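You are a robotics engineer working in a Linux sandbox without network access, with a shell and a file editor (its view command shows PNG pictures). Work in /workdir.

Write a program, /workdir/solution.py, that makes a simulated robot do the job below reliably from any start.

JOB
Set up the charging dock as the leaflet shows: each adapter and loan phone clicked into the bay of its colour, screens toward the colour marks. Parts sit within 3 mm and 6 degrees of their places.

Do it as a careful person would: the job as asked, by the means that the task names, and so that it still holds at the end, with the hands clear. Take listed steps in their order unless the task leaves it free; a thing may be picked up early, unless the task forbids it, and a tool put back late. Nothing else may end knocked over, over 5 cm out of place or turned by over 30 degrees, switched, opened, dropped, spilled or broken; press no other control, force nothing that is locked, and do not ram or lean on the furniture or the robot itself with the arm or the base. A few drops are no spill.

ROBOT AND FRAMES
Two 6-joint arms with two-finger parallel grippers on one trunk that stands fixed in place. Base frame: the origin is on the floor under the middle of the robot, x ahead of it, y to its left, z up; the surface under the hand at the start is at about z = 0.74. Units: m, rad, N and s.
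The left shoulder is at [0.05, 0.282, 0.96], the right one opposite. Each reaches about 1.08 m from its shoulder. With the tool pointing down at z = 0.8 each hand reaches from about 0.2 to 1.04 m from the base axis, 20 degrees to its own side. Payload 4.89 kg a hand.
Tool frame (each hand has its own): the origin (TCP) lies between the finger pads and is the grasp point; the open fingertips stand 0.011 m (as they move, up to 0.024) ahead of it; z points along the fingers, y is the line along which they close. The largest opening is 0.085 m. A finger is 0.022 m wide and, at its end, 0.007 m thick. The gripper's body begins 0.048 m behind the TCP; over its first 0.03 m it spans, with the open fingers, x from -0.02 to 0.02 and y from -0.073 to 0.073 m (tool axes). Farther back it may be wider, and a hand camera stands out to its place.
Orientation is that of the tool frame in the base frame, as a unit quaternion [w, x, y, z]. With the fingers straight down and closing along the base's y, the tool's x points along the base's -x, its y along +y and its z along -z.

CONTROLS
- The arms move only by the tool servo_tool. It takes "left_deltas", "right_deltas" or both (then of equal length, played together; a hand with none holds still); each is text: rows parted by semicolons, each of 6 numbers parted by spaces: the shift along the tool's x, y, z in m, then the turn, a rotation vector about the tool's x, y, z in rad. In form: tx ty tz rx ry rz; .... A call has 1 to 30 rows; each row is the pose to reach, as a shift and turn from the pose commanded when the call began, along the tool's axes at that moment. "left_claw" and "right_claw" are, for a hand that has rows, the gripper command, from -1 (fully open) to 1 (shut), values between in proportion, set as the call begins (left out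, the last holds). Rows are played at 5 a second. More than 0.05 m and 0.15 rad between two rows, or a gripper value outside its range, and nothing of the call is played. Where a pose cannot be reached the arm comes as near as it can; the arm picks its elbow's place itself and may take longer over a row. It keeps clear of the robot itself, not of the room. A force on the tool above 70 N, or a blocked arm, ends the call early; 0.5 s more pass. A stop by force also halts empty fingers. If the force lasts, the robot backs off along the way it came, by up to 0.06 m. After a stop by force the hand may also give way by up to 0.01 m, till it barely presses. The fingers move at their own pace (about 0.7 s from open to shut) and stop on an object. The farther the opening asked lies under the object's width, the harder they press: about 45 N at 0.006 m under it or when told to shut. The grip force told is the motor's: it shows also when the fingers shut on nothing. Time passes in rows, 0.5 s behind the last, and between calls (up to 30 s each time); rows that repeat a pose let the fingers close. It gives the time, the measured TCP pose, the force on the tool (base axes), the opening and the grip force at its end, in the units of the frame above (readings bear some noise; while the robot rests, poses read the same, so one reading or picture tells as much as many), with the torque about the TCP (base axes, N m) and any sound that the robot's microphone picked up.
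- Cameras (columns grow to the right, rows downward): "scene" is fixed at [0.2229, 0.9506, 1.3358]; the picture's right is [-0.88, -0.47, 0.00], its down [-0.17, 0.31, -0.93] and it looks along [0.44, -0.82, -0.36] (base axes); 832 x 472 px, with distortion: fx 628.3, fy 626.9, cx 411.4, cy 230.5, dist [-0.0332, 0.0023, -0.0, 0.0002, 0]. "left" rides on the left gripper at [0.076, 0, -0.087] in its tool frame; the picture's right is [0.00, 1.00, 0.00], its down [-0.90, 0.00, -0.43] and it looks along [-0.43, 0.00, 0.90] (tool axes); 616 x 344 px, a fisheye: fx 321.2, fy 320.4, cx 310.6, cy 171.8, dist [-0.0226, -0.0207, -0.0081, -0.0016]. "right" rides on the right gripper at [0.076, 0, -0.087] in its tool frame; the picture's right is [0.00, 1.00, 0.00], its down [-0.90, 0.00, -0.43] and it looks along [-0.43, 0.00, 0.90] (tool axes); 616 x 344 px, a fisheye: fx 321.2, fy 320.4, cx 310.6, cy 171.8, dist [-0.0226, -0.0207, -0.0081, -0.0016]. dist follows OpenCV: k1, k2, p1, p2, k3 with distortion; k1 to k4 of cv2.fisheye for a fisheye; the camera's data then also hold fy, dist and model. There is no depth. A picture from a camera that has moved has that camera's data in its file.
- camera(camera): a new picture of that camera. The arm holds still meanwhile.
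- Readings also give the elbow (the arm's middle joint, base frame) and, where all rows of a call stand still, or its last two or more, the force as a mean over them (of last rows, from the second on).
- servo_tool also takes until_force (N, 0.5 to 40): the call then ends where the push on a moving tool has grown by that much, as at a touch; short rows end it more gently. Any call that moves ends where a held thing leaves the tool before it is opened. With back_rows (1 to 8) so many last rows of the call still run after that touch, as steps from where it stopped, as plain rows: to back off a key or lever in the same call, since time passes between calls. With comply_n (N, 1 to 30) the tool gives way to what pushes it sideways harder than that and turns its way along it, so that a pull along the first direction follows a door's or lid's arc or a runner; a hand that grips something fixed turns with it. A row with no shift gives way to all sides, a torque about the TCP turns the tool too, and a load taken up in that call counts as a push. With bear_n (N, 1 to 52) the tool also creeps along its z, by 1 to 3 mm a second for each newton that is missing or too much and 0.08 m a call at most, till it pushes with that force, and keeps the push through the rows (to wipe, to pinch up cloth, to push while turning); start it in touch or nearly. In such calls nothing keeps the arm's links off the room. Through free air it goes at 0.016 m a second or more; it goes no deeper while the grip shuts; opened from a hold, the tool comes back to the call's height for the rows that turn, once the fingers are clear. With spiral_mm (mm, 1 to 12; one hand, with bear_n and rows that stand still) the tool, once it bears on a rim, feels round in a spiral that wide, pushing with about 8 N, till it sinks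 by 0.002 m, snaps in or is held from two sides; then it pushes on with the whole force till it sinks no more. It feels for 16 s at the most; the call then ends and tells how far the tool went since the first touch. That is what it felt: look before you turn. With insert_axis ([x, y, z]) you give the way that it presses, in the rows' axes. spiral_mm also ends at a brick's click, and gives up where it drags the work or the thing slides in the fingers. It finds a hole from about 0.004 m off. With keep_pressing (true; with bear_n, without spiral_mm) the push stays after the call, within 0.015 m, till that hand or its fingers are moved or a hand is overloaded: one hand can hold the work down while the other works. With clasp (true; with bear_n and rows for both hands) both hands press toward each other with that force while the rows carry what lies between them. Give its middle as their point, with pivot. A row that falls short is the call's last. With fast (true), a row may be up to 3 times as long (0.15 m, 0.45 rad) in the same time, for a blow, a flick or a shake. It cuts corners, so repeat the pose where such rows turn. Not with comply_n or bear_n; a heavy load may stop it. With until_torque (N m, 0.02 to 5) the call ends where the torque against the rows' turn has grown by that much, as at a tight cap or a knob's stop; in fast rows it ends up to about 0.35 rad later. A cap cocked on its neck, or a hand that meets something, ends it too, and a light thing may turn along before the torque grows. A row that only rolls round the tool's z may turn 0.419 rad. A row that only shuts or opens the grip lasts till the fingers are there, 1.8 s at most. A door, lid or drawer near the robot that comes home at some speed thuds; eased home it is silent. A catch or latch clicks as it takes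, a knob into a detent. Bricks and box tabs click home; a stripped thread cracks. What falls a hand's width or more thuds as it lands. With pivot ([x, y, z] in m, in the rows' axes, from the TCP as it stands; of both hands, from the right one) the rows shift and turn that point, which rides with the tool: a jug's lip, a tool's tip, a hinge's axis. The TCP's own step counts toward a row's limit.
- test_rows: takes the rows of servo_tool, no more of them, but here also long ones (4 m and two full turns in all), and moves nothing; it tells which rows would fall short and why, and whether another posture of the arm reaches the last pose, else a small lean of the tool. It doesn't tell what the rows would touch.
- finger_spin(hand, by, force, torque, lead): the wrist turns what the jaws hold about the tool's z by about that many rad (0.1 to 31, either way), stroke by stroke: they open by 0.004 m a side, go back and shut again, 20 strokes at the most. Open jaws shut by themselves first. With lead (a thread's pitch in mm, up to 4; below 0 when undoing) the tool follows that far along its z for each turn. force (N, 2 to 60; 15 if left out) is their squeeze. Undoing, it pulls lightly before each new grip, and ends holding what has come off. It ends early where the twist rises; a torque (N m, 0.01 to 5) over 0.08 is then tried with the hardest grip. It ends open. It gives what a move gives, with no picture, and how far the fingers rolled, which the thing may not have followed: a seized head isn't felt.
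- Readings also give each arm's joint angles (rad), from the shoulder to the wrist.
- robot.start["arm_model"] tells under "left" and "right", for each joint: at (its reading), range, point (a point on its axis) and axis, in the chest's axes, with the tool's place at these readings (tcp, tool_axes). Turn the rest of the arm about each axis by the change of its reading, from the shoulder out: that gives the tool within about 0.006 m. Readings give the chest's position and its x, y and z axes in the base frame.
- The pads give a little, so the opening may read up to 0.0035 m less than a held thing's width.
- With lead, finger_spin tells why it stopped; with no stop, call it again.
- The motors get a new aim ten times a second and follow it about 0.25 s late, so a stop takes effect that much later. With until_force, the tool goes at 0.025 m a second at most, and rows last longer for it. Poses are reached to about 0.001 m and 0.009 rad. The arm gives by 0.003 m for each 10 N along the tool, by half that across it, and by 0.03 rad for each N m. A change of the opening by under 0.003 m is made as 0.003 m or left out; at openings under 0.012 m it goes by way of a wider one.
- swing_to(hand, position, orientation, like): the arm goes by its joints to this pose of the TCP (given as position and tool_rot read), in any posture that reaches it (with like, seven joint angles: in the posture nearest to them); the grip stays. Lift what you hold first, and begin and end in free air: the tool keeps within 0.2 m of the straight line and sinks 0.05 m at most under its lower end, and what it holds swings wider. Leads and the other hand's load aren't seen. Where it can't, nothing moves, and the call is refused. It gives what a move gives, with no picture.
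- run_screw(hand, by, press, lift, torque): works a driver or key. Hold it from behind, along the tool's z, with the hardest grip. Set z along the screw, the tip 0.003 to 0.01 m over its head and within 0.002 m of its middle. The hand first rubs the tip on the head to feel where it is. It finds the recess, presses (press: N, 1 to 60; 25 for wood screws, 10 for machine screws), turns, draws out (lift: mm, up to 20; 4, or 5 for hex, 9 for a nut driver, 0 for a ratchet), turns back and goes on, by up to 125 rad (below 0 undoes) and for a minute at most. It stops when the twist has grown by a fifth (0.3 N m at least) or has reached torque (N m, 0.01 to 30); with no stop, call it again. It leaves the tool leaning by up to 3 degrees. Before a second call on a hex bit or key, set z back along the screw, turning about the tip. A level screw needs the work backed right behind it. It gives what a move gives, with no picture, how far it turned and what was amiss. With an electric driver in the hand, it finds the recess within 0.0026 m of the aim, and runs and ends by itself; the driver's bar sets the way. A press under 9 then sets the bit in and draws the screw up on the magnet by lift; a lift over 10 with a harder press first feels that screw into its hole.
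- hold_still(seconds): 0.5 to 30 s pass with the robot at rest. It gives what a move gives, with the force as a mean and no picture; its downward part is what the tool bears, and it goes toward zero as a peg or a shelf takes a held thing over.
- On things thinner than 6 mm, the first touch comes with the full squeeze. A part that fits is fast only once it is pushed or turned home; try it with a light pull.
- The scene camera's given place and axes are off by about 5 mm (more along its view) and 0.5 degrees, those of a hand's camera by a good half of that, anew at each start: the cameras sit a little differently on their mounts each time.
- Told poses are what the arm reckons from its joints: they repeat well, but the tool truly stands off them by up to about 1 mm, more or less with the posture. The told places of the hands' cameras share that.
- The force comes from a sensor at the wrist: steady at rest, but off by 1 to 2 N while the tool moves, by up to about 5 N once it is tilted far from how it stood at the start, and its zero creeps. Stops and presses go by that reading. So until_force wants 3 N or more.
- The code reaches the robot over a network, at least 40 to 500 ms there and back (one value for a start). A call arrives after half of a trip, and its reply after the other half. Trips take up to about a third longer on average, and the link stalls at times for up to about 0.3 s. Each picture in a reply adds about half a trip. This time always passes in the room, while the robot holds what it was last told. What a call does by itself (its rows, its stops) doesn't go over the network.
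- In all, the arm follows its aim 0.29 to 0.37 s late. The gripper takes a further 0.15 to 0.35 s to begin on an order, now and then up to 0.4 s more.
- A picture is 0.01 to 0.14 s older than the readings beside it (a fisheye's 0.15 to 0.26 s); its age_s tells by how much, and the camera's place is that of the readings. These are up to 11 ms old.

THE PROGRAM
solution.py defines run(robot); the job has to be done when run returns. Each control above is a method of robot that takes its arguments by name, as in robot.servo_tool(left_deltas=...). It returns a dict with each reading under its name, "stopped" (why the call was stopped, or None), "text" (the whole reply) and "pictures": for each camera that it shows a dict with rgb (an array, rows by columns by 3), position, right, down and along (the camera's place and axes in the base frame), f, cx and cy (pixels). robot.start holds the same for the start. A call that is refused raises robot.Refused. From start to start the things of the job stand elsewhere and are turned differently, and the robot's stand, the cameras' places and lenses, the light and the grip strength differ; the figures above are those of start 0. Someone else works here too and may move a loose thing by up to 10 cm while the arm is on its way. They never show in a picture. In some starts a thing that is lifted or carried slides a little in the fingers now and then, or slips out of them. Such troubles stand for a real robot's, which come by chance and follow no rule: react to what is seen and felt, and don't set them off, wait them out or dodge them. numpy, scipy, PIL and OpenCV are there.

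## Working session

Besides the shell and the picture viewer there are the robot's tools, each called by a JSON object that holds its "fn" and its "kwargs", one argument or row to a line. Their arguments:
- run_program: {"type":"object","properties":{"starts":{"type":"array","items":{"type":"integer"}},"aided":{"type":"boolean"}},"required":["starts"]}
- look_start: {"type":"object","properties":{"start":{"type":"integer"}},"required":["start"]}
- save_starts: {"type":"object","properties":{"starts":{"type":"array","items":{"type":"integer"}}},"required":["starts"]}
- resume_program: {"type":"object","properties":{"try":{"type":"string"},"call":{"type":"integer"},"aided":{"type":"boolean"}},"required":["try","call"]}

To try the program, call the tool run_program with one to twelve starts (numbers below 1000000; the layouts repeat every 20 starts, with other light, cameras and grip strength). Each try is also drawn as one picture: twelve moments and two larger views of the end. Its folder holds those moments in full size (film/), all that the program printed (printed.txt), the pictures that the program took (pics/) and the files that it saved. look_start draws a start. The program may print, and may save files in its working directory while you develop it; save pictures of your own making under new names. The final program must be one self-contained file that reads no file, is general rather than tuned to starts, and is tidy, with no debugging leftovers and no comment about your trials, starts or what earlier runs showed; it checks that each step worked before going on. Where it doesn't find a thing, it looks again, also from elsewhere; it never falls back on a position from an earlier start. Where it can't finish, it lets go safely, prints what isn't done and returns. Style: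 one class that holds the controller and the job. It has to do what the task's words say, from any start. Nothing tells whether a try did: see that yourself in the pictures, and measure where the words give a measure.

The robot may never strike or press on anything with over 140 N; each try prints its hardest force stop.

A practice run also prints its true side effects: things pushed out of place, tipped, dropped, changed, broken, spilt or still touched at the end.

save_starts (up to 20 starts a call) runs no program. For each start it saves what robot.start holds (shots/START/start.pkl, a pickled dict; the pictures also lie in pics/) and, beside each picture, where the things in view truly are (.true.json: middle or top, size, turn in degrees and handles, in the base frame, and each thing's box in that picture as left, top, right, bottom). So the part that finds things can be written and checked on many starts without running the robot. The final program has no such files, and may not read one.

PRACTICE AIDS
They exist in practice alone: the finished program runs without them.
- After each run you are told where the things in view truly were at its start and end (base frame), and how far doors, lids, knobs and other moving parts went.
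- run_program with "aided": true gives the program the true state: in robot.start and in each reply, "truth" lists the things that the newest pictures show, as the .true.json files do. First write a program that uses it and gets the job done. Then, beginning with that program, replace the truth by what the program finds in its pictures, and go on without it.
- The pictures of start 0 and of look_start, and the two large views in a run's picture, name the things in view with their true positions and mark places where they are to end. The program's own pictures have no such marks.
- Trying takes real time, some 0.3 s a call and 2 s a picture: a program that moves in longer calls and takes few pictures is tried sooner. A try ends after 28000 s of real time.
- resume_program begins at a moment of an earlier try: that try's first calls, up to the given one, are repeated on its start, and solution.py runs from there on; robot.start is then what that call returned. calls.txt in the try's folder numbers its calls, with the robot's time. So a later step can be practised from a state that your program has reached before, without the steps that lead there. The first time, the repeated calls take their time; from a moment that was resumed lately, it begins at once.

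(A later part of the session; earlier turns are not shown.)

```bash
cd /workdir && cat src/a_geom.py
```

```text
"""Set up the charging dock in the leaflet's order: adapters, back rests, loan phones.

Poses are 4x4 matrices in the base frame. A part's frame lies in the middle of its
foot, with x toward its back, y along its width and z up. The dock's frame lies on
its top, in the middle of the row of colour marks, with the same axes.
"""
from functools import cache
from itertools import product
from types import SimpleNamespace

import cv2
import numpy as np
from numpy.linalg import inv, norm
from scipy.optimize import least_squares
from scipy.spatial.transform import Rotation

MM = 0.001
DEG = np.pi / 180
SIDES = {"left": 1, "right": -1}
DOWN = np.diag([-1.0, 1.0, -1.0, 1.0])

ARM_BASE = np.array([0.06, 0.42, 0.96])
UPPER_ARM, FOREARM, ARM_OFFSET, WRIST, HAND = 0.425, 0.392, 0.134, 0.1, 0.242
WIDEST = 0.085
LIFT = 0.045
RELEASE = 0.008

BENCH_Z = 0.74
BENCH_HALF = 0.43
DOCK_HEIGHT = 0.014
BAY_PITCH = 0.088
HOLDER_FLOOR = 0.012
HOLDER_SLOTS = (-0.072, -0.024, 0.024, 0.072)
REST_LEAN = -0.9 * DEG
LEAFLET_LEAN = 30 * DEG
GOOD_FIT = 0.5
STANDING = (3, 3, 0.4, 0.05, 0.05, 6)
GRIPPED = (0.3, 0.3, 0.05, 0.05, 0.05, 0.3)
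SLID = (0.2, 0.5, 2, 0.1, 1, 0.5)

# The mix of red, green and blue in which each colour stands out against black.
COLOURS = {"red": (1.2, 0.0, -0.2), "yellow": (0.8, 0.6, -0.2),
           "green": (0.0, 1.6, -0.5), "white": (1.0, 0.4, 0.0)}

# seat: the foot's place in its bay; entry: how far over the seat the guide begins;
# hover: how far over the seat the part is clear of all that stands in the bay.
KINDS = {
    "adapter": SimpleNamespace(size=np.array([10, 26, 17.3]) * MM, seat=(0.0255, 0.0),
                               entry=0.0093, hover=(0, 0, 0.034), clicks=True),
    "back rest": SimpleNamespace(size=np.array([4, 48, 76]) * MM, seat=(0.038, 0.0),
                                 entry=0.0133, hover=(0, 0, 0.040), clicks=False),
    "phone": SimpleNamespace(size=np.array([9, 58, 124]) * MM, seat=(0.0255, 0.0175),
                             entry=0.0065, hover=(-0.02, 0, 0.025), clicks=True),
}


# ---------------------------------------------------------------- geometry

def pose(x=0.0, y=0.0, z=0.0, yaw=0.0, pitch=0.0, roll=0.0):
    result = np.eye(4)
    result[:3, :3] = Rotation.from_euler("ZYX", [yaw, pitch, roll]).as_matrix()
    result[:3, 3] = x, y, z
    return result


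def from_vector(vector):
    """Poses from rows of shift and rotation vector."""
    vector = np.asarray(vector, float)
    result = np.tile(np.eye(4), vector.shape[:-1] + (1, 1))
    result[..., :3, :3] = Rotation.from_rotvec(vector[..., 3:]).as_matrix()
    result[..., :3, 3] = vector[..., :3]
    return result


def to_vector(frame):
    return np.r_[frame[:3, 3], Rotation.from_matrix(frame[:3, :3]).as_rotvec()]


def shifted(frame, x=0.0, y=0.0, z=0.0):
    result = frame.copy()
    result[:3, 3] += x, y, z
    return result


def apply(frame, points):
    return np.asarray(points) @ np.swapaxes(frame[..., :3, :3], -1, -2) + frame[..., None, :3, 3]


def apart(first, second):
    """Distance and angle between two poses."""
    vector = to_vector(inv(first) @ second)
    return norm(vector[:3]), norm(vector[3:])


def span(reach, step):
    return np.arange(-round(reach / step), round(reach / step) + 1) * step


def offsets(x=(0,), y=(0,), z=(0,), roll=(0,), pitch=(0,), yaw=(0,)):
    return from_vector(list(product(x, y, z, roll, pitch, yaw)))


def box(frame, xs, ys, zs):
    """A box from its limits in mm, as the pose of its middle and its half sizes."""
    limits = np.array([xs, ys, zs], float) * MM
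    middle = shifted(np.eye(4), *limits.mean(1))
    return frame @ middle, np.abs(limits[:, 1] - limits[:, 0]) / 2


def box_distance(boxes, points):
    """Distance of each point from the nearest box, below zero inside one."""
    frames, halves = map(np.array, zip(*boxes))
    out = abs((points.reshape(-1, 3) - frames[:, None, :3, 3]) @ frames[:, :3, :3]) - halves[:, None]
    return (norm(np.maximum(out, 0), axis=-1) + np.minimum(out.max(-1), 0)).min(0).reshape(points.shape[:-1])


def hidden(boxes, eye, points, grow=-0.4 * MM):
    """Whether a box lies on the line of sight to each point."""
    result = np.zeros(len(points), bool)
    for frame, half in boxes:
        start = (eye - frame[:3, 3]) @ frame[:3, :3]
        way = (points - eye) @ frame[:3, :3] + 1e-12
        low, high = (-half - grow - start) / way, (half + grow - start) / way
        enter, leave = np.minimum(low, high).max(1), np.maximum(low, high).min(1)
        result |= (enter < leave) & (enter < 1) & (leave > 0)
    return result


# ---------------------------------------------------------------- arms

def mirrored(hand, frames):
    """The right arm is the mirror image of the left one."""
    flip = np.diag([1.0, SIDES[hand], 1.0, 1.0])
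    return flip @ frames @ flip


def posture(hand, tool):
    """Swing, shoulder, elbow and the wrist's pitch, roll and turn for a tool pose; NaN out of reach."""
    tool = mirrored(hand, tool)
    x, y, z = tool[:3, 3] - HAND * tool[:3, 2] - ARM_BASE
    out = np.sqrt(max(x * x + y * y - ARM_OFFSET ** 2, 0))
    swing = np.arctan2(y, x) + np.arctan2(ARM_OFFSET, out)
    pitch, roll, turn = Rotation.from_matrix((pose(yaw=-swing) @ tool @ DOWN)[:3, :3]).as_euler("YXZ")
    out, z = out - WRIST * np.cos(pitch), z + WRIST * np.sin(pitch)
    elbow = np.arccos(np.clip((out * out + z * z - UPPER_ARM ** 2 - FOREARM ** 2) / (2 * UPPER_ARM * FOREARM), -1, 1))
    shoulder = np.arctan2(out, z) - np.arctan2(FOREARM * np.sin(elbow), UPPER_ARM + FOREARM * np.cos(elbow))
    if not 0.22 < elbow < 2.5 or abs(turn) > 2.98 or max(abs(pitch), abs(roll)) > 1.3:
        return np.full(6, np.nan)
    return np.array([swing, shoulder, elbow, pitch, roll, turn])


def arm_shape(hand, postures):
    """For each posture, the tool's pose and points along the middle of the forearm and the wrist."""
    swing, shoulder, elbow, pitch, roll, turn = postures.T
    upright = np.array([0.0, 0.0, 1.0])
    outward = np.stack([np.cos(swing), np.sin(swing), 0 * swing], -1)

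    def link(length, angle):
        return length * (np.sin(angle)[:, None] * outward + np.cos(angle)[:, None] * upright)

    joints = np.cumsum([ARM_BASE + link(UPPER_ARM, shoulder), link(FOREARM, shoulder + elbow),
                        ARM_OFFSET * np.cross(outward, upright), link(WRIST, pitch + 90 * DEG)], 0)
    turns = Rotation.from_euler("z", swing[:, None]) * Rotation.from_euler("YXZ", postures[:, 3:])
    tools = from_vector(np.c_[joints[-1], turns.as_rotvec()]) @ DOWN @ pose(z=HAND)
    joints = [*joints, joints[-1] + 0.06 * tools[:, :3, 2]]
    points = np.concatenate([np.linspace(a, b, 5, axis=1)[:, 1:] for a, b in zip(joints, joints[1:])], 1)
    return mirrored(hand, tools), points * (1, SIDES[hand], 1)


def stride(first, second):
    """About how far the hand's parts move between two poses."""
    distance, angle = apart(first, second)
    return max(distance, 0.3 * angle)


def sweep(hand, first, last, step):
    """Evenly spaced postures from one to another, the tool moving by a step at the most."""
    tools = arm_shape(hand, np.linspace(first, last, 6))[0]
    count = int(5 * max(map(stride, tools, tools[1:])) / step) + 1
    return np.linspace(first, last, count + 1)[1:]


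def clearance(hand, postures, spheres, boxes):
    """For each posture, how far the arm and the spheres on its tool stay from the boxes."""
    tools, arm = arm_shape(hand, postures)
    points = np.concatenate([apply(tools, spheres[:, :3]), arm], 1)
    return (box_distance(boxes, points) - np.r_[spheres[:, 3], np.full(arm.shape[1], 0.055)]).min(1)


def access(hand, tool, rise, gap, boxes):
    """The cost of coming straight down to a tool pose; infinite where the hand can't."""
    postures = np.array([posture(hand, shifted(tool, z=z)) for z in (0, rise)])
    if np.isnan(postures).any() or postures[:, 2].min() < 0.3:
        return np.inf
    room = clearance(hand, np.linspace(*postures, 4), hand_spheres(gap), boxes)
    if room.min() < 0.001 or room[-1] < 0.007:
        return np.inf
    return (max(0, 0.004 - room.min()) / 0.002 + 3 * max(0, 0.6 - postures[:, 2].min())
            + 0.1 * abs(postures[0, 5]) - SIDES[hand] * tool[1, 3])


def line(start, goal, step):
    count = max(1, int(np.ceil(stride(start, goal) / step)))
    return start @ from_vector(np.outer(np.arange(1, count + 1) / count, to_vector(inv(start) @ goal)))


def eye_pose(target, distance, yaw=0, pitch=25):
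    """The tool's pose at which its camera looks at a point, so many degrees off the vertical."""
    sight = pose(*target, yaw * DEG, -pitch * DEG)
    return sight @ pose(z=distance, pitch=25.4 * DEG) @ DOWN @ pose(-0.076, 0, 0.087)


# ---------------------------------------------------------------- shapes

def part_boxes(kind, frame):
    depth, width, height = KINDS[kind].size / MM
    boxes = [box(frame, (-depth / 2, depth / 2), (-width / 2, width / 2), (0, height))]
    if kind == "adapter":
        boxes.append(box(frame, (-1.3, 1.3), (-4.2, 4.2), (height, 24)))
    if kind == "back rest":
        boxes.append(box(frame, (-7, -2), (-18, 18), (34, 66)))
    return boxes


def holder_boxes(frame):
    return [box(frame, (-95, 95), (-41, 41), (-12, 0)), box(frame, (-82, 82), (-34, 34), (0, 22))]


def dock_boxes(dock):
    boxes = [box(dock, (-15, 69), (-186, 186), (-14, 0))]
    for y in (np.arange(4) - 1.5) * BAY_PITCH / MM:
        boxes += [box(dock, (18.2, 32.8), (y - 15.3, y + 15.3), (0, 9)),
                  box(dock, (33.4, 42.6), (y - 26.6, y + 26.6), (0, 13))]
    return boxes


def leaflet_boxes(frame):
    return [box(frame @ pose(pitch=LEAFLET_LEAN), (-2, 20), (-214, 214), (0, 310)),
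            box(frame, (0, 180), (-214, 214), (0, 6)), box(frame, (90, 180), (-214, 214), (0, 160))]


def room_boxes(dock):
    """The bench, the wall and the two neighbouring work places with their cards."""
    return [box(dock, (-180, 400), (-1000, 1000), (-60, -14)),
            box(dock, (285, 400), (-1000, 1000), (-14, 1000)),
            box(dock, (-360, 400), (400, 1000), (-60, -14)),
            box(dock, (-360, 400), (-1000, -400), (-60, -14)),
            box(dock, (-360, 400), (470, 1000), (-14, 40)),
            box(dock, (-142, 20), (-1000, -440), (-14, 100)),
            box(dock, (10, 400), (-1000, -450), (-14, 400)),
            box(dock, (30, 400), (530, 1000), (-14, 300))]


def tip_length(gap):
    """How far the fingertips stand ahead of the TCP at this opening."""
    return 0.011 + 0.94 * (np.sqrt(0.05715 ** 2 - (gap / 2 - 0.0049) ** 2) - 0.043)


def finger_boxes(tool, gap):
    half, tip = gap / 2 / MM, tip_length(gap) / MM
    boxes = [box(tool, (-21, 21), (-80, 80), (-100, -46))]
    for side in (1, -1):
        boxes += [box(tool, (-12, 12), (side * (half + 0.8), side * (half + 15)), (tip - 40, tip + 1)),
                  box(tool, (-21, 21), (side * (half - 2), side * (half + 38)), (-50, tip - 35))]
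    return boxes


@cache
def hand_spheres(gap):
    """Rows of x, y, z and radius that cover the gripper and its camera, in the tool frame."""
    half, tip = gap / 2 / MM, tip_length(gap) / MM
    rows = [(0, 0, -105, 46), (0, 0, -135, 46), (0, 0, -170, 48), (82, 0, -100, 28), (55, 0, -112, 16)]
    for side in (1, -1):
        rows += [(x, side * (half + y), tip, 0) for x in (-11, -5.5, 0, 5.5, 11) for y in (0.5, 7)]
        rows += [(x, side * (half + 7), tip - z, 6.5) for x in (-5, 5) for z in (10, 18, 26, 34)]
        rows += [(x, side * (half + 9), tip - 46, 10) for x in (-11, 11)]
        rows += [(0, side * y, z, 13) for y, z in np.linspace((half + 23, tip - 48), (61, -80), 5)]
        rows.append((0, side * 28, -70, 24))
    return np.array(rows) * MM


def part_spheres(kind, frame):
    points = np.array(list(product((-0.5, 0.5), np.linspace(-0.5, 0.5, 4), np.linspace(0, 1, 7))))
    return np.c_[apply(frame, points * KINDS[kind].size), np.zeros(len(points))]


def twins(kind, frame):
    """The poses in which a part looks the same: an adapter has no front."""
    return [frame, frame @ pose(yaw=np.pi)] if kind == "adapter" else [frame]


def squared(grasp, planned):
    """A grasp after the shutting fingers have centred and squared the part."""
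    change = to_vector(planned @ inv(grasp))
    axis = planned[:3, 1]
    return inv(from_vector(np.r_[change[:3] - axis * (axis @ change[:3]), axis * (axis @ change[3:])])) @ planned


def grasps(kind, seating):
    """Ways to hold a part, to seat it or only to move it: the tool's pose in its frame, the width held, a cost."""
    depth, width, height = KINDS[kind].size / MM
    if kind != "adapter":
        rows = [(0, tilt, 11 * np.sin(tilt * DEG), height - 16 - 11 * np.cos(tilt * DEG), 0)
                for tilt in (0, 10, 20, 30, 40, 50, 60)]
    elif seating:
        rows = [(0, 0, -6.5, 5.5, 0), (0, 15, -1, 8.5, 1), (0, 30, 2, 11, 1)]
    else:
        rows = [(yaw, tilt, x, z + 11 * abs(np.sin(tilt * DEG)), abs(x) / 8 + z / 10 + yaw / 180)
                for yaw in (0, 90) for tilt in (0, 15, -15, 30, -30) for x in (0, 8, -8) for z in (4, 10)
                if x * tilt == 0]
    for yaw, tilt, x, z, cost in rows:
        held = (depth if yaw % 180 else width) * MM
        tips = pose(yaw=yaw * DEG) @ pose(x * MM, 0, z * MM, pitch=-tilt * DEG) @ DOWN
        yield tips @ pose(z=-tip_length(held)), held, cost + abs(tilt) / 15


def edge(start, end, mix=(0, 0, 0), step=3.0):
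    """Rows of point, direction and colour mix along an edge given in mm.

    With a mix, the picture must be brighter in it on the edge's left side.
    """
    start, end = np.array(start, float), np.array(end, float)
    length = norm(end - start)
    way = (end - start) / length
    along = np.linspace(1.8, length - 1.8, max(2, round(length / step)))
    return np.array([np.r_[(start + way * a) * MM, way, mix] for a in along])


def outline(corners, mix=(0, 0, 0), step=3.0):
    return np.vstack([edge(a, b, mix, step) for a, b in zip(corners, corners[1:] + corners[:1])])


def mark_edges(bays):
    return np.vstack([outline([(-8, y / MM - 27, 0), (8, y / MM - 27, 0), (8, y / MM + 27, 0),
                               (-8, y / MM + 27, 0)], COLOURS[colour], 4) for colour, y in bays.items()])


@cache
def part_edges(kind, colour):
    if kind == "phone":
        case = -np.array(COLOURS[colour])
        return np.vstack([
            outline([(-4.5, 15, 96), (-4.5, -15, 96), (-4.5, -15, 108), (-4.5, 15, 108)], COLOURS["white"]),
            edge((-4.5, 20, 4), (-4.5, -20, 4), case), edge((-4.5, -26.5, 10), (-4.5, -26.5, 114), case, 5),
            edge((-4.5, -20, 120), (-4.5, 20, 120), case), edge((-4.5, 26.5, 114), (-4.5, 26.5, 10), case, 5)])
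    x, y, z = KINDS[kind].size / MM / (2, 2, 1) - ((0.18, 0.25, 0) if kind == "adapter" else (0, 0, 0))
    corners = [(-x, -y), (x, -y), (x, y), (-x, y)]
    step = 2 if kind == "adapter" else 4
    edges = [outline([(*c, level) for c in corners], step=step) for level in (0.25, z)]
    edges += [edge((*c, 0), (*c, z), step=2 * step) for c in corners]
    if kind == "adapter":
        edges.append(outline([(-1.1, -4.2, 24), (1.1, -4.2, 24), (1.1, 4.2, 24), (-1.1, 4.2, 24)], step=2))
    if kind == "back rest":
        dark = (-0.6, -0.6, -0.6)
        edges += [edge((-7, 18, 34), (-7, -18, 34), dark, 4), edge((-7, -18, 34), (-7, -18, 66), dark, 4),
                  edge((-2, -18, 73), (-2, 18, 73), step=4), edge((-7, 18, 66), (-7, 18, 34), dark, 4)]
    return np.vstack(edges)
```

```bash
cd /workdir && cat src/b_vis.py
```

```text
# ---------------------------------------------------------------- vision

def make_view(picture, hand, tool, gap, mount):
    """A hand camera's picture with its pose, its colour masks and its gradients."""
    told = np.eye(4)
    u, _, vt = np.linalg.svd(np.array([picture[k] for k in ("right", "down", "along")], float).T)
    told[:3, :3], told[:3, 3] = u @ vt, picture["position"]
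    image = np.asarray(picture["rgb"], np.float32)
    smooth = cv2.GaussianBlur(image, (0, 0), 0.8)
    hue, sat, val = cv2.split(cv2.cvtColor(smooth / 255, cv2.COLOR_RGB2HSV))
    blue = (hue > 200) & (hue < 232) & (sat > 0.42) & (val > 0.2)
    light = np.median(val[blue]) if blue.sum() > 500 else 0.8
    masks = {"bench": blue & (val > 0.5 * light),
             "red": ((hue > 325) | (hue < 14)) & (sat > 0.4) & (val > 0.2),
             "yellow": (hue > 38) & (hue < 68) & (sat > 0.35) & (val > 0.3),
             "green": (hue > 95) & (hue < 180) & (sat > 0.33) & (val > 0.2),
             "white": (sat < 0.25) & (val > 0.68 * light),
             "wood": (hue > 18) & (hue < 40) & (sat > 0.28) & (val > 0.18)}
    slopes = np.stack([cv2.Sobel(smooth, -1, *order, scale=1 / 8) for order in ((1, 0), (0, 1))], -1)
    return SimpleNamespace(hand=hand, tool=tool, told=told, frame=told @ mount, image=image, masks=masks,
                           slopes=slopes, fingers=finger_boxes(tool, gap), lens=np.array(picture["dist"]),
                           focal=np.array([picture["f"], picture["fy"]]),
                           centre=np.array([picture["cx"], picture["cy"]]))


def lens_scale(view, angle):
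    return np.polyval(np.r_[view.lens[::-1], 1], np.minimum(angle, 1.2) ** 2)


def project(view, points):
    local = (points - view.frame[:3, 3]) @ view.frame[:3, :3]
    radius = np.hypot(local[..., 0], local[..., 1]) + 1e-12
    angle = np.arctan2(radius, local[..., 2])
    return local[..., :2] * (angle * lens_scale(view, angle) / radius)[..., None] * view.focal + view.centre


def on_level(view, pixels, z):
    """Where the pixels' lines of sight meet the level z."""
    flat = (np.asarray(pixels, float) - view.centre) / view.focal
    angle = radius = norm(flat, axis=-1, keepdims=True) + 1e-12
    for _ in range(10):
        angle = radius / lens_scale(view, angle)
    rays = np.concatenate([flat * np.sin(angle) / radius, np.cos(angle)], -1) @ view.frame[:3, :3].T
    return view.frame[:3, 3] + rays * (z - view.frame[2, 3]) / np.minimum(rays[..., 2:], -0.01)


def in_picture(view, pixels):
    size = np.array(view.image.shape[1::-1])
    return ((pixels > 5) & (pixels < size - 6)).all(-1) & (norm(pixels - view.centre, axis=-1) < 0.49 * size[0])


def in_sight(view, points, boxes=()):
    free = ~hidden(view.fingers + list(boxes), view.frame[:3, 3], points)
    return free & in_picture(view, project(view, points))


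def lookup(array, pixels):
    index = np.clip(np.rint(pixels).astype(int), 0, np.array(array.shape[1::-1]) - 1)
    return array[index[..., 1], index[..., 0]]


def blobs(view, colour, z):
    """Middle, length and width of each patch of a colour, taken to lie at the level z."""
    mask = cv2.morphologyEx(view.masks[colour].astype(np.uint8), cv2.MORPH_OPEN, np.ones((2, 2), np.uint8))
    for contour in cv2.findContours(mask, cv2.RETR_LIST, cv2.CHAIN_APPROX_NONE)[0]:
        if len(contour) >= 12:
            middle, sides, _ = cv2.minAreaRect(on_level(view, contour[:, 0] - 1, z)[:, :2].astype(np.float32))
            yield np.r_[middle, z], max(sides), min(sides)


def edge_pixels(view, frames, edges):
    """Where edges fall in the picture, and the unit normals toward their left side."""
    pixels = project(view, apply(frames, edges[:, :3]))
    way = project(view, apply(frames, edges[:, :3] + 1e-4 * edges[:, 3:6])) - pixels
    way /= norm(way, axis=-1, keepdims=True) + 1e-12
    return pixels, way[..., ::-1] * (1, -1)


def contrast(change, mix):
    return np.where(mix.any(-1), np.maximum((change * mix).sum(-1), 0), norm(change, axis=-1))


def edge_scores(views, frames, edges, boxes):
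    """How well the edges lie on edges in the pictures, for each of some neighbouring poses."""
    total, count = np.zeros(len(frames)), 0
    for view in views:
        shown = edges[in_sight(view, apply(frames[len(frames) // 2], edges[:, :3]), boxes)]
        pixels, normals = edge_pixels(view, frames, shown)
        slopes = lookup(view.slopes, pixels)
        across = contrast(np.einsum("...ck,...k->...c", slopes, normals), shown[:, 6:])
        along = norm(np.einsum("...ck,...k->...c", slopes, normals[..., ::-1] * (1, -1)), axis=-1)
        total += (across / (across + 2 * along + 12)).sum(-1)
        count += len(shown)
    return total / max(count, 10)


def find_edges(view, frame, edges, reach):
    """The nearest strong step across each edge: its pixel, its normal and its strength."""
    pixels, normals = edge_pixels(view, frame, edges)
    steps = span(reach + 2.5, 0.25)
    line = pixels[:, None] + normals[:, None] * steps[:, None]
    way = normals[:, None, ::-1] * (1, -1)
    profile = np.mean([cv2.remap(view.image, (line + k * way).astype(np.float32), None, cv2.INTER_LINEAR)
                       for k in range(-2, 3)], 0)
    strength, steps = contrast(profile[:, 4:] - profile[:, :-4], edges[:, None, 6:]), steps[2:-2]
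    peaks = (strength >= np.roll(strength, 1, 1)) & (strength >= np.roll(strength, -1, 1)) & (abs(steps) <= reach)
    best = np.argmax(strength * peaks * np.exp(-(steps / reach) ** 2), 1)
    peak = (strength * peaks)[np.arange(len(best)), best]
    weight = np.maximum(strength - 0.6 * peak[:, None], 0) * (abs(steps - steps[best, None]) <= 1.5)
    shift = (weight * steps).sum(1) / (weight.sum(1) + 1e-9)
    return pixels + normals * shift[:, None], normals, peak


def fit_edges(views, frame, edges, boxes, slack, prior=None, reaches=(3, 2, 1.5)):
    """Draw a pose onto the pictures' edges, within a slack about the prior pose.

    Returns the pose and the share of the edges in sight that were found.
    """
    prior = frame if prior is None else prior
    slack = np.asarray(slack) * np.repeat([MM, DEG], 3)
    shown = [(view, edges[in_sight(view, apply(frame, edges[:, :3]), boxes)]) for view in views]
    shown = [(view, some) for view, some in shown if len(some)]
    if sum(len(some) for _, some in shown) < 15:
        return frame, 0.0

    def misses(change):
        trial = prior @ from_vector(change * slack)
        return np.concatenate([((project(view, apply(trial, some[:, :3])) - pixels) * normals).sum(1)
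                               for (view, some), (pixels, normals, _) in zip(shown, found)])

    change = to_vector(inv(prior) @ frame) / slack
    for reach in reaches:
        found = [find_edges(view, prior @ from_vector(change * slack), some, reach) for view, some in shown]
        strength = np.concatenate([peak for _, _, peak in found])
        miss = misses(change)
        slope = np.array([(misses(change + 0.01 * axis) - miss) / 0.01 for axis in np.eye(6)]).T
        for _ in range(6):
            weight = np.clip((strength - 3) / 12, 0, 1) / (1 + (3 * miss / reach) ** 2)
            step = -np.linalg.solve(slope.T * weight @ slope + np.eye(6), slope.T @ (weight * miss) + change)
            change, miss = change + step, miss + slope @ step
    return prior @ from_vector(change * slack), float(np.mean((abs(miss) < 0.9) & (strength > 5)))


def find_dock(view):
    """The dock's pose and each colour's place along it, from four marks in an even row."""
    marks = [[middle for middle, length, width in blobs(view, colour, BENCH_Z + DOCK_HEIGHT)
              if abs(length - 0.053) < 0.008 and abs(width - 0.015) < 0.006] for colour in COLOURS]
    for row in map(np.array, product(*marks)):
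        places = (np.argsort(np.argsort(row[:, 1])) - 1.5) * BAY_PITCH
        way = places @ row / norm(places @ row)
        if norm(row - row.mean(0) - np.outer(places, way), axis=1).max() < 0.008:
            return pose(*row.mean(0), yaw=np.arctan2(-way[0], way[1])), dict(zip(COLOURS, places))
    return None


def fit_mount(views, dock, edges):
    """How a camera truly sits on its hand, and the dock's pose, from several views of the marks."""
    slack = np.r_[4 * MM, 4 * MM, 6 * MM, [0.5 * DEG] * 3, 0.02, 0.02, 0.02 * MM, 0.1 * DEG, 0.1 * DEG, 0.1]

    def place(change):
        for view in views:
            view.frame = view.told @ from_vector(change[:6] * slack[:6])
        return dock @ from_vector(change[6:12] * slack[6:])

    def misses(change):
        points = apply(place(change), edges[:, :3])
        return np.concatenate([((project(view, points) - pixels) * normals).sum(1)[good] + change[12]
                               for view, pixels, normals, good in found] + [change])

    change = np.zeros(13)
    for reach in (12, 8, 4, 2):
        frame, found = place(change), []
        for view in views:
            pixels, normals, peak = find_edges(view, frame, edges, reach)
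            found.append((view, pixels, normals, (peak > 12) & in_sight(view, apply(frame, edges[:, :3]))))
        change = least_squares(misses, change, loss="soft_l1", f_scale=0.5).x
    return from_vector(change[:6] * slack[:6]), place(change), np.median(abs(misses(change)))


def find_footprints(views, dock, z, colour, inside, yaws, count):
    """Poses at the level z where a patch of this colour and shape is ringed by bare bench.

    inside is a picture of the shape, 2 mm a cell: 1 in it, -1 on bare bench, 0 where either may be.
    """
    xs, ys = np.arange(-0.30, 0.40, 0.002), span(0.6, 0.002)
    cells = apply(dock, np.stack(np.meshgrid(xs, ys, [z - dock[2, 3]], indexing="ij"), -1).reshape(-1, 3))
    seen, bare, coloured = np.zeros((3, len(cells)))
    for view in views:
        pixels, shown = project(view, cells), in_sight(view, cells)
        seen += shown
        bare += shown & lookup(view.masks["bench"], pixels)
        coloured += shown & lookup(view.masks[colour], pixels)
    evidence = np.where(bare > 0.2 * seen, -1, coloured > 0.2 * seen).astype(np.float32).reshape(len(xs), -1)
    middle = (np.array(inside.shape[::-1]) - 1) / 2
    scores = np.array([cv2.filter2D(evidence, -1, cv2.warpAffine(
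        inside, cv2.getRotationMatrix2D(tuple(middle), yaw / DEG, 1), inside.shape[::-1]),
        borderType=cv2.BORDER_CONSTANT) for yaw in yaws]) / abs(inside).sum()
    scores[:, :, abs(ys) > 0.46] = 0
    frames = []
    while len(frames) < count and scores.max() > 0.45:
        k, i, j = np.unravel_index(scores.argmax(), scores.shape)
        frames.append(dock @ pose(xs[i], ys[j], z - dock[2, 3], yaws[k]))
        scores[:, np.hypot(xs[:, None] - xs[i], ys - ys[j]) < 0.12] = 0
    return frames


def find_holders(views, dock):
    x, y = np.abs(np.meshgrid(span(120, 2), span(120, 2), indexing="ij"))
    inside = 2.0 * ((x < 95) & (y < 39)) - ((x < 107) & (y < 51))
    inside[(abs(y - 39) < 2) & (x < 95)] = 0
    return find_footprints(views, dock, BENCH_Z + HOLDER_FLOOR, "wood", inside.astype(np.float32),
                           span(88, 2) * DEG, 2)


def find_leaflet(views, dock):
    """The middle of the leaflet's lower edge."""
    x, y = np.meshgrid(span(80, 2), span(240, 2), indexing="ij")
    inside = 2.0 * ((x > 0) & (x < 24) & (abs(y) < 210)) - ((x > -14) & (x < 24) & (abs(y) < 234))
    return find_footprints(views, dock, BENCH_Z, "white", inside.astype(np.float32), span(14, 1) * DEG, 1)


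def new_part(kind, colour, frame):
    return SimpleNamespace(kind=kind, colour=colour, frame=frame, bay=None)


def name_of(part):
    return f"{part.colour} {part.kind}" if part.colour else part.kind


def match(views, part, guesses, tries, boxes, slack):
    """Fit a part to the pictures, from the best of some tries round each guessed pose."""
    edges, found = part_edges(part.kind, part.colour), []
    for guess in guesses:
        scores = edge_scores(views, guess @ tries, edges, boxes + part_boxes(part.kind, guess))
        found.append((scores.max(), guess @ tries[scores.argmax()]))
    fits = [fit_edges(views, frame, edges, boxes + part_boxes(part.kind, frame), slack)
            for _, frame in sorted(found, key=lambda item: -item[0])[:3]]
    return max(fits, key=lambda fit: fit[1])


def colour_share(views, part, boxes=()):
    """How much of the part's top shows the part's colour."""
    top = np.array(list(product((-0.2, 0.2), (-0.38, -0.28, 0.28, 0.38), [1]))) * KINDS[part.kind].size
    points = apply(part.frame, top)
    hits = np.concatenate([lookup(view.masks[part.colour], project(view, points))[in_sight(view, points, boxes)]
                           for view in views])
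    return hits.sum() / max(len(hits), 4)


def find_racked(views, holder):
    """The phones and back rests that stand in a holder."""
    slots = [holder @ pose(x) for x in HOLDER_SLOTS]
    tries = offsets(span(0.005, 0.001), span(0.0045, 0.0015))
    for slot in slots:
        phone = max((new_part("phone", colour, slot) for colour in COLOURS), key=lambda p: colour_share(views, p))
        rest = new_part("back rest", None, slot @ pose(pitch=REST_LEAN))
        part = phone if colour_share(views, phone) > 0.5 else rest
        boxes = holder_boxes(holder) + [part_boxes(part.kind, other)[0] for other in slots if other is not slot]
        part.frame, quality = match(views, part, [part.frame], tries, boxes, STANDING)
        if quality > GOOD_FIT:
            yield part


def find_adapter(views, colour, dock, boxes):
    """The loose adapter of this colour: a patch of its size that most views agree on, with its edges."""
    patches = [(view, middle) for view in views for middle, length, width in blobs(view, colour, BENCH_Z + 0.011)
               if 0.012 < length < 0.05 and 0.005 < width < 0.036 and abs(middle[1] - dock[1, 3]) < BENCH_HALF
               and in_sight(view, middle[None], boxes)[0]]
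    patches.sort(key=lambda patch: norm(patch[1] - patch[0].frame[:3, 3]))
    tries, found = offsets(span(0.006, 0.001), span(0.006, 0.001)), []
    while patches:
        view, spot = patches[0]
        votes = len({id(other) for other, middle in patches if norm(middle - spot) < 0.012})
        patches = [patch for patch in patches if norm(patch[1] - spot) >= 0.012]
        agreement = votes / (1 + sum(in_sight(other, spot[None], boxes)[0] for other in views))
        if agreement > 0.3:
            part = new_part("adapter", colour, None)
            guesses = [pose(*spot[:2], BENCH_Z, yaw) for yaw in np.arange(0, 180, 10) * DEG]
            part.frame, quality = match([view], part, guesses, tries, boxes, STANDING)
            if quality > GOOD_FIT and colour_share([view], part, boxes) > 0.5:
                found.append((agreement + quality, part))
    return max(found, key=lambda item: item[0], default=(0, None))[1]
```

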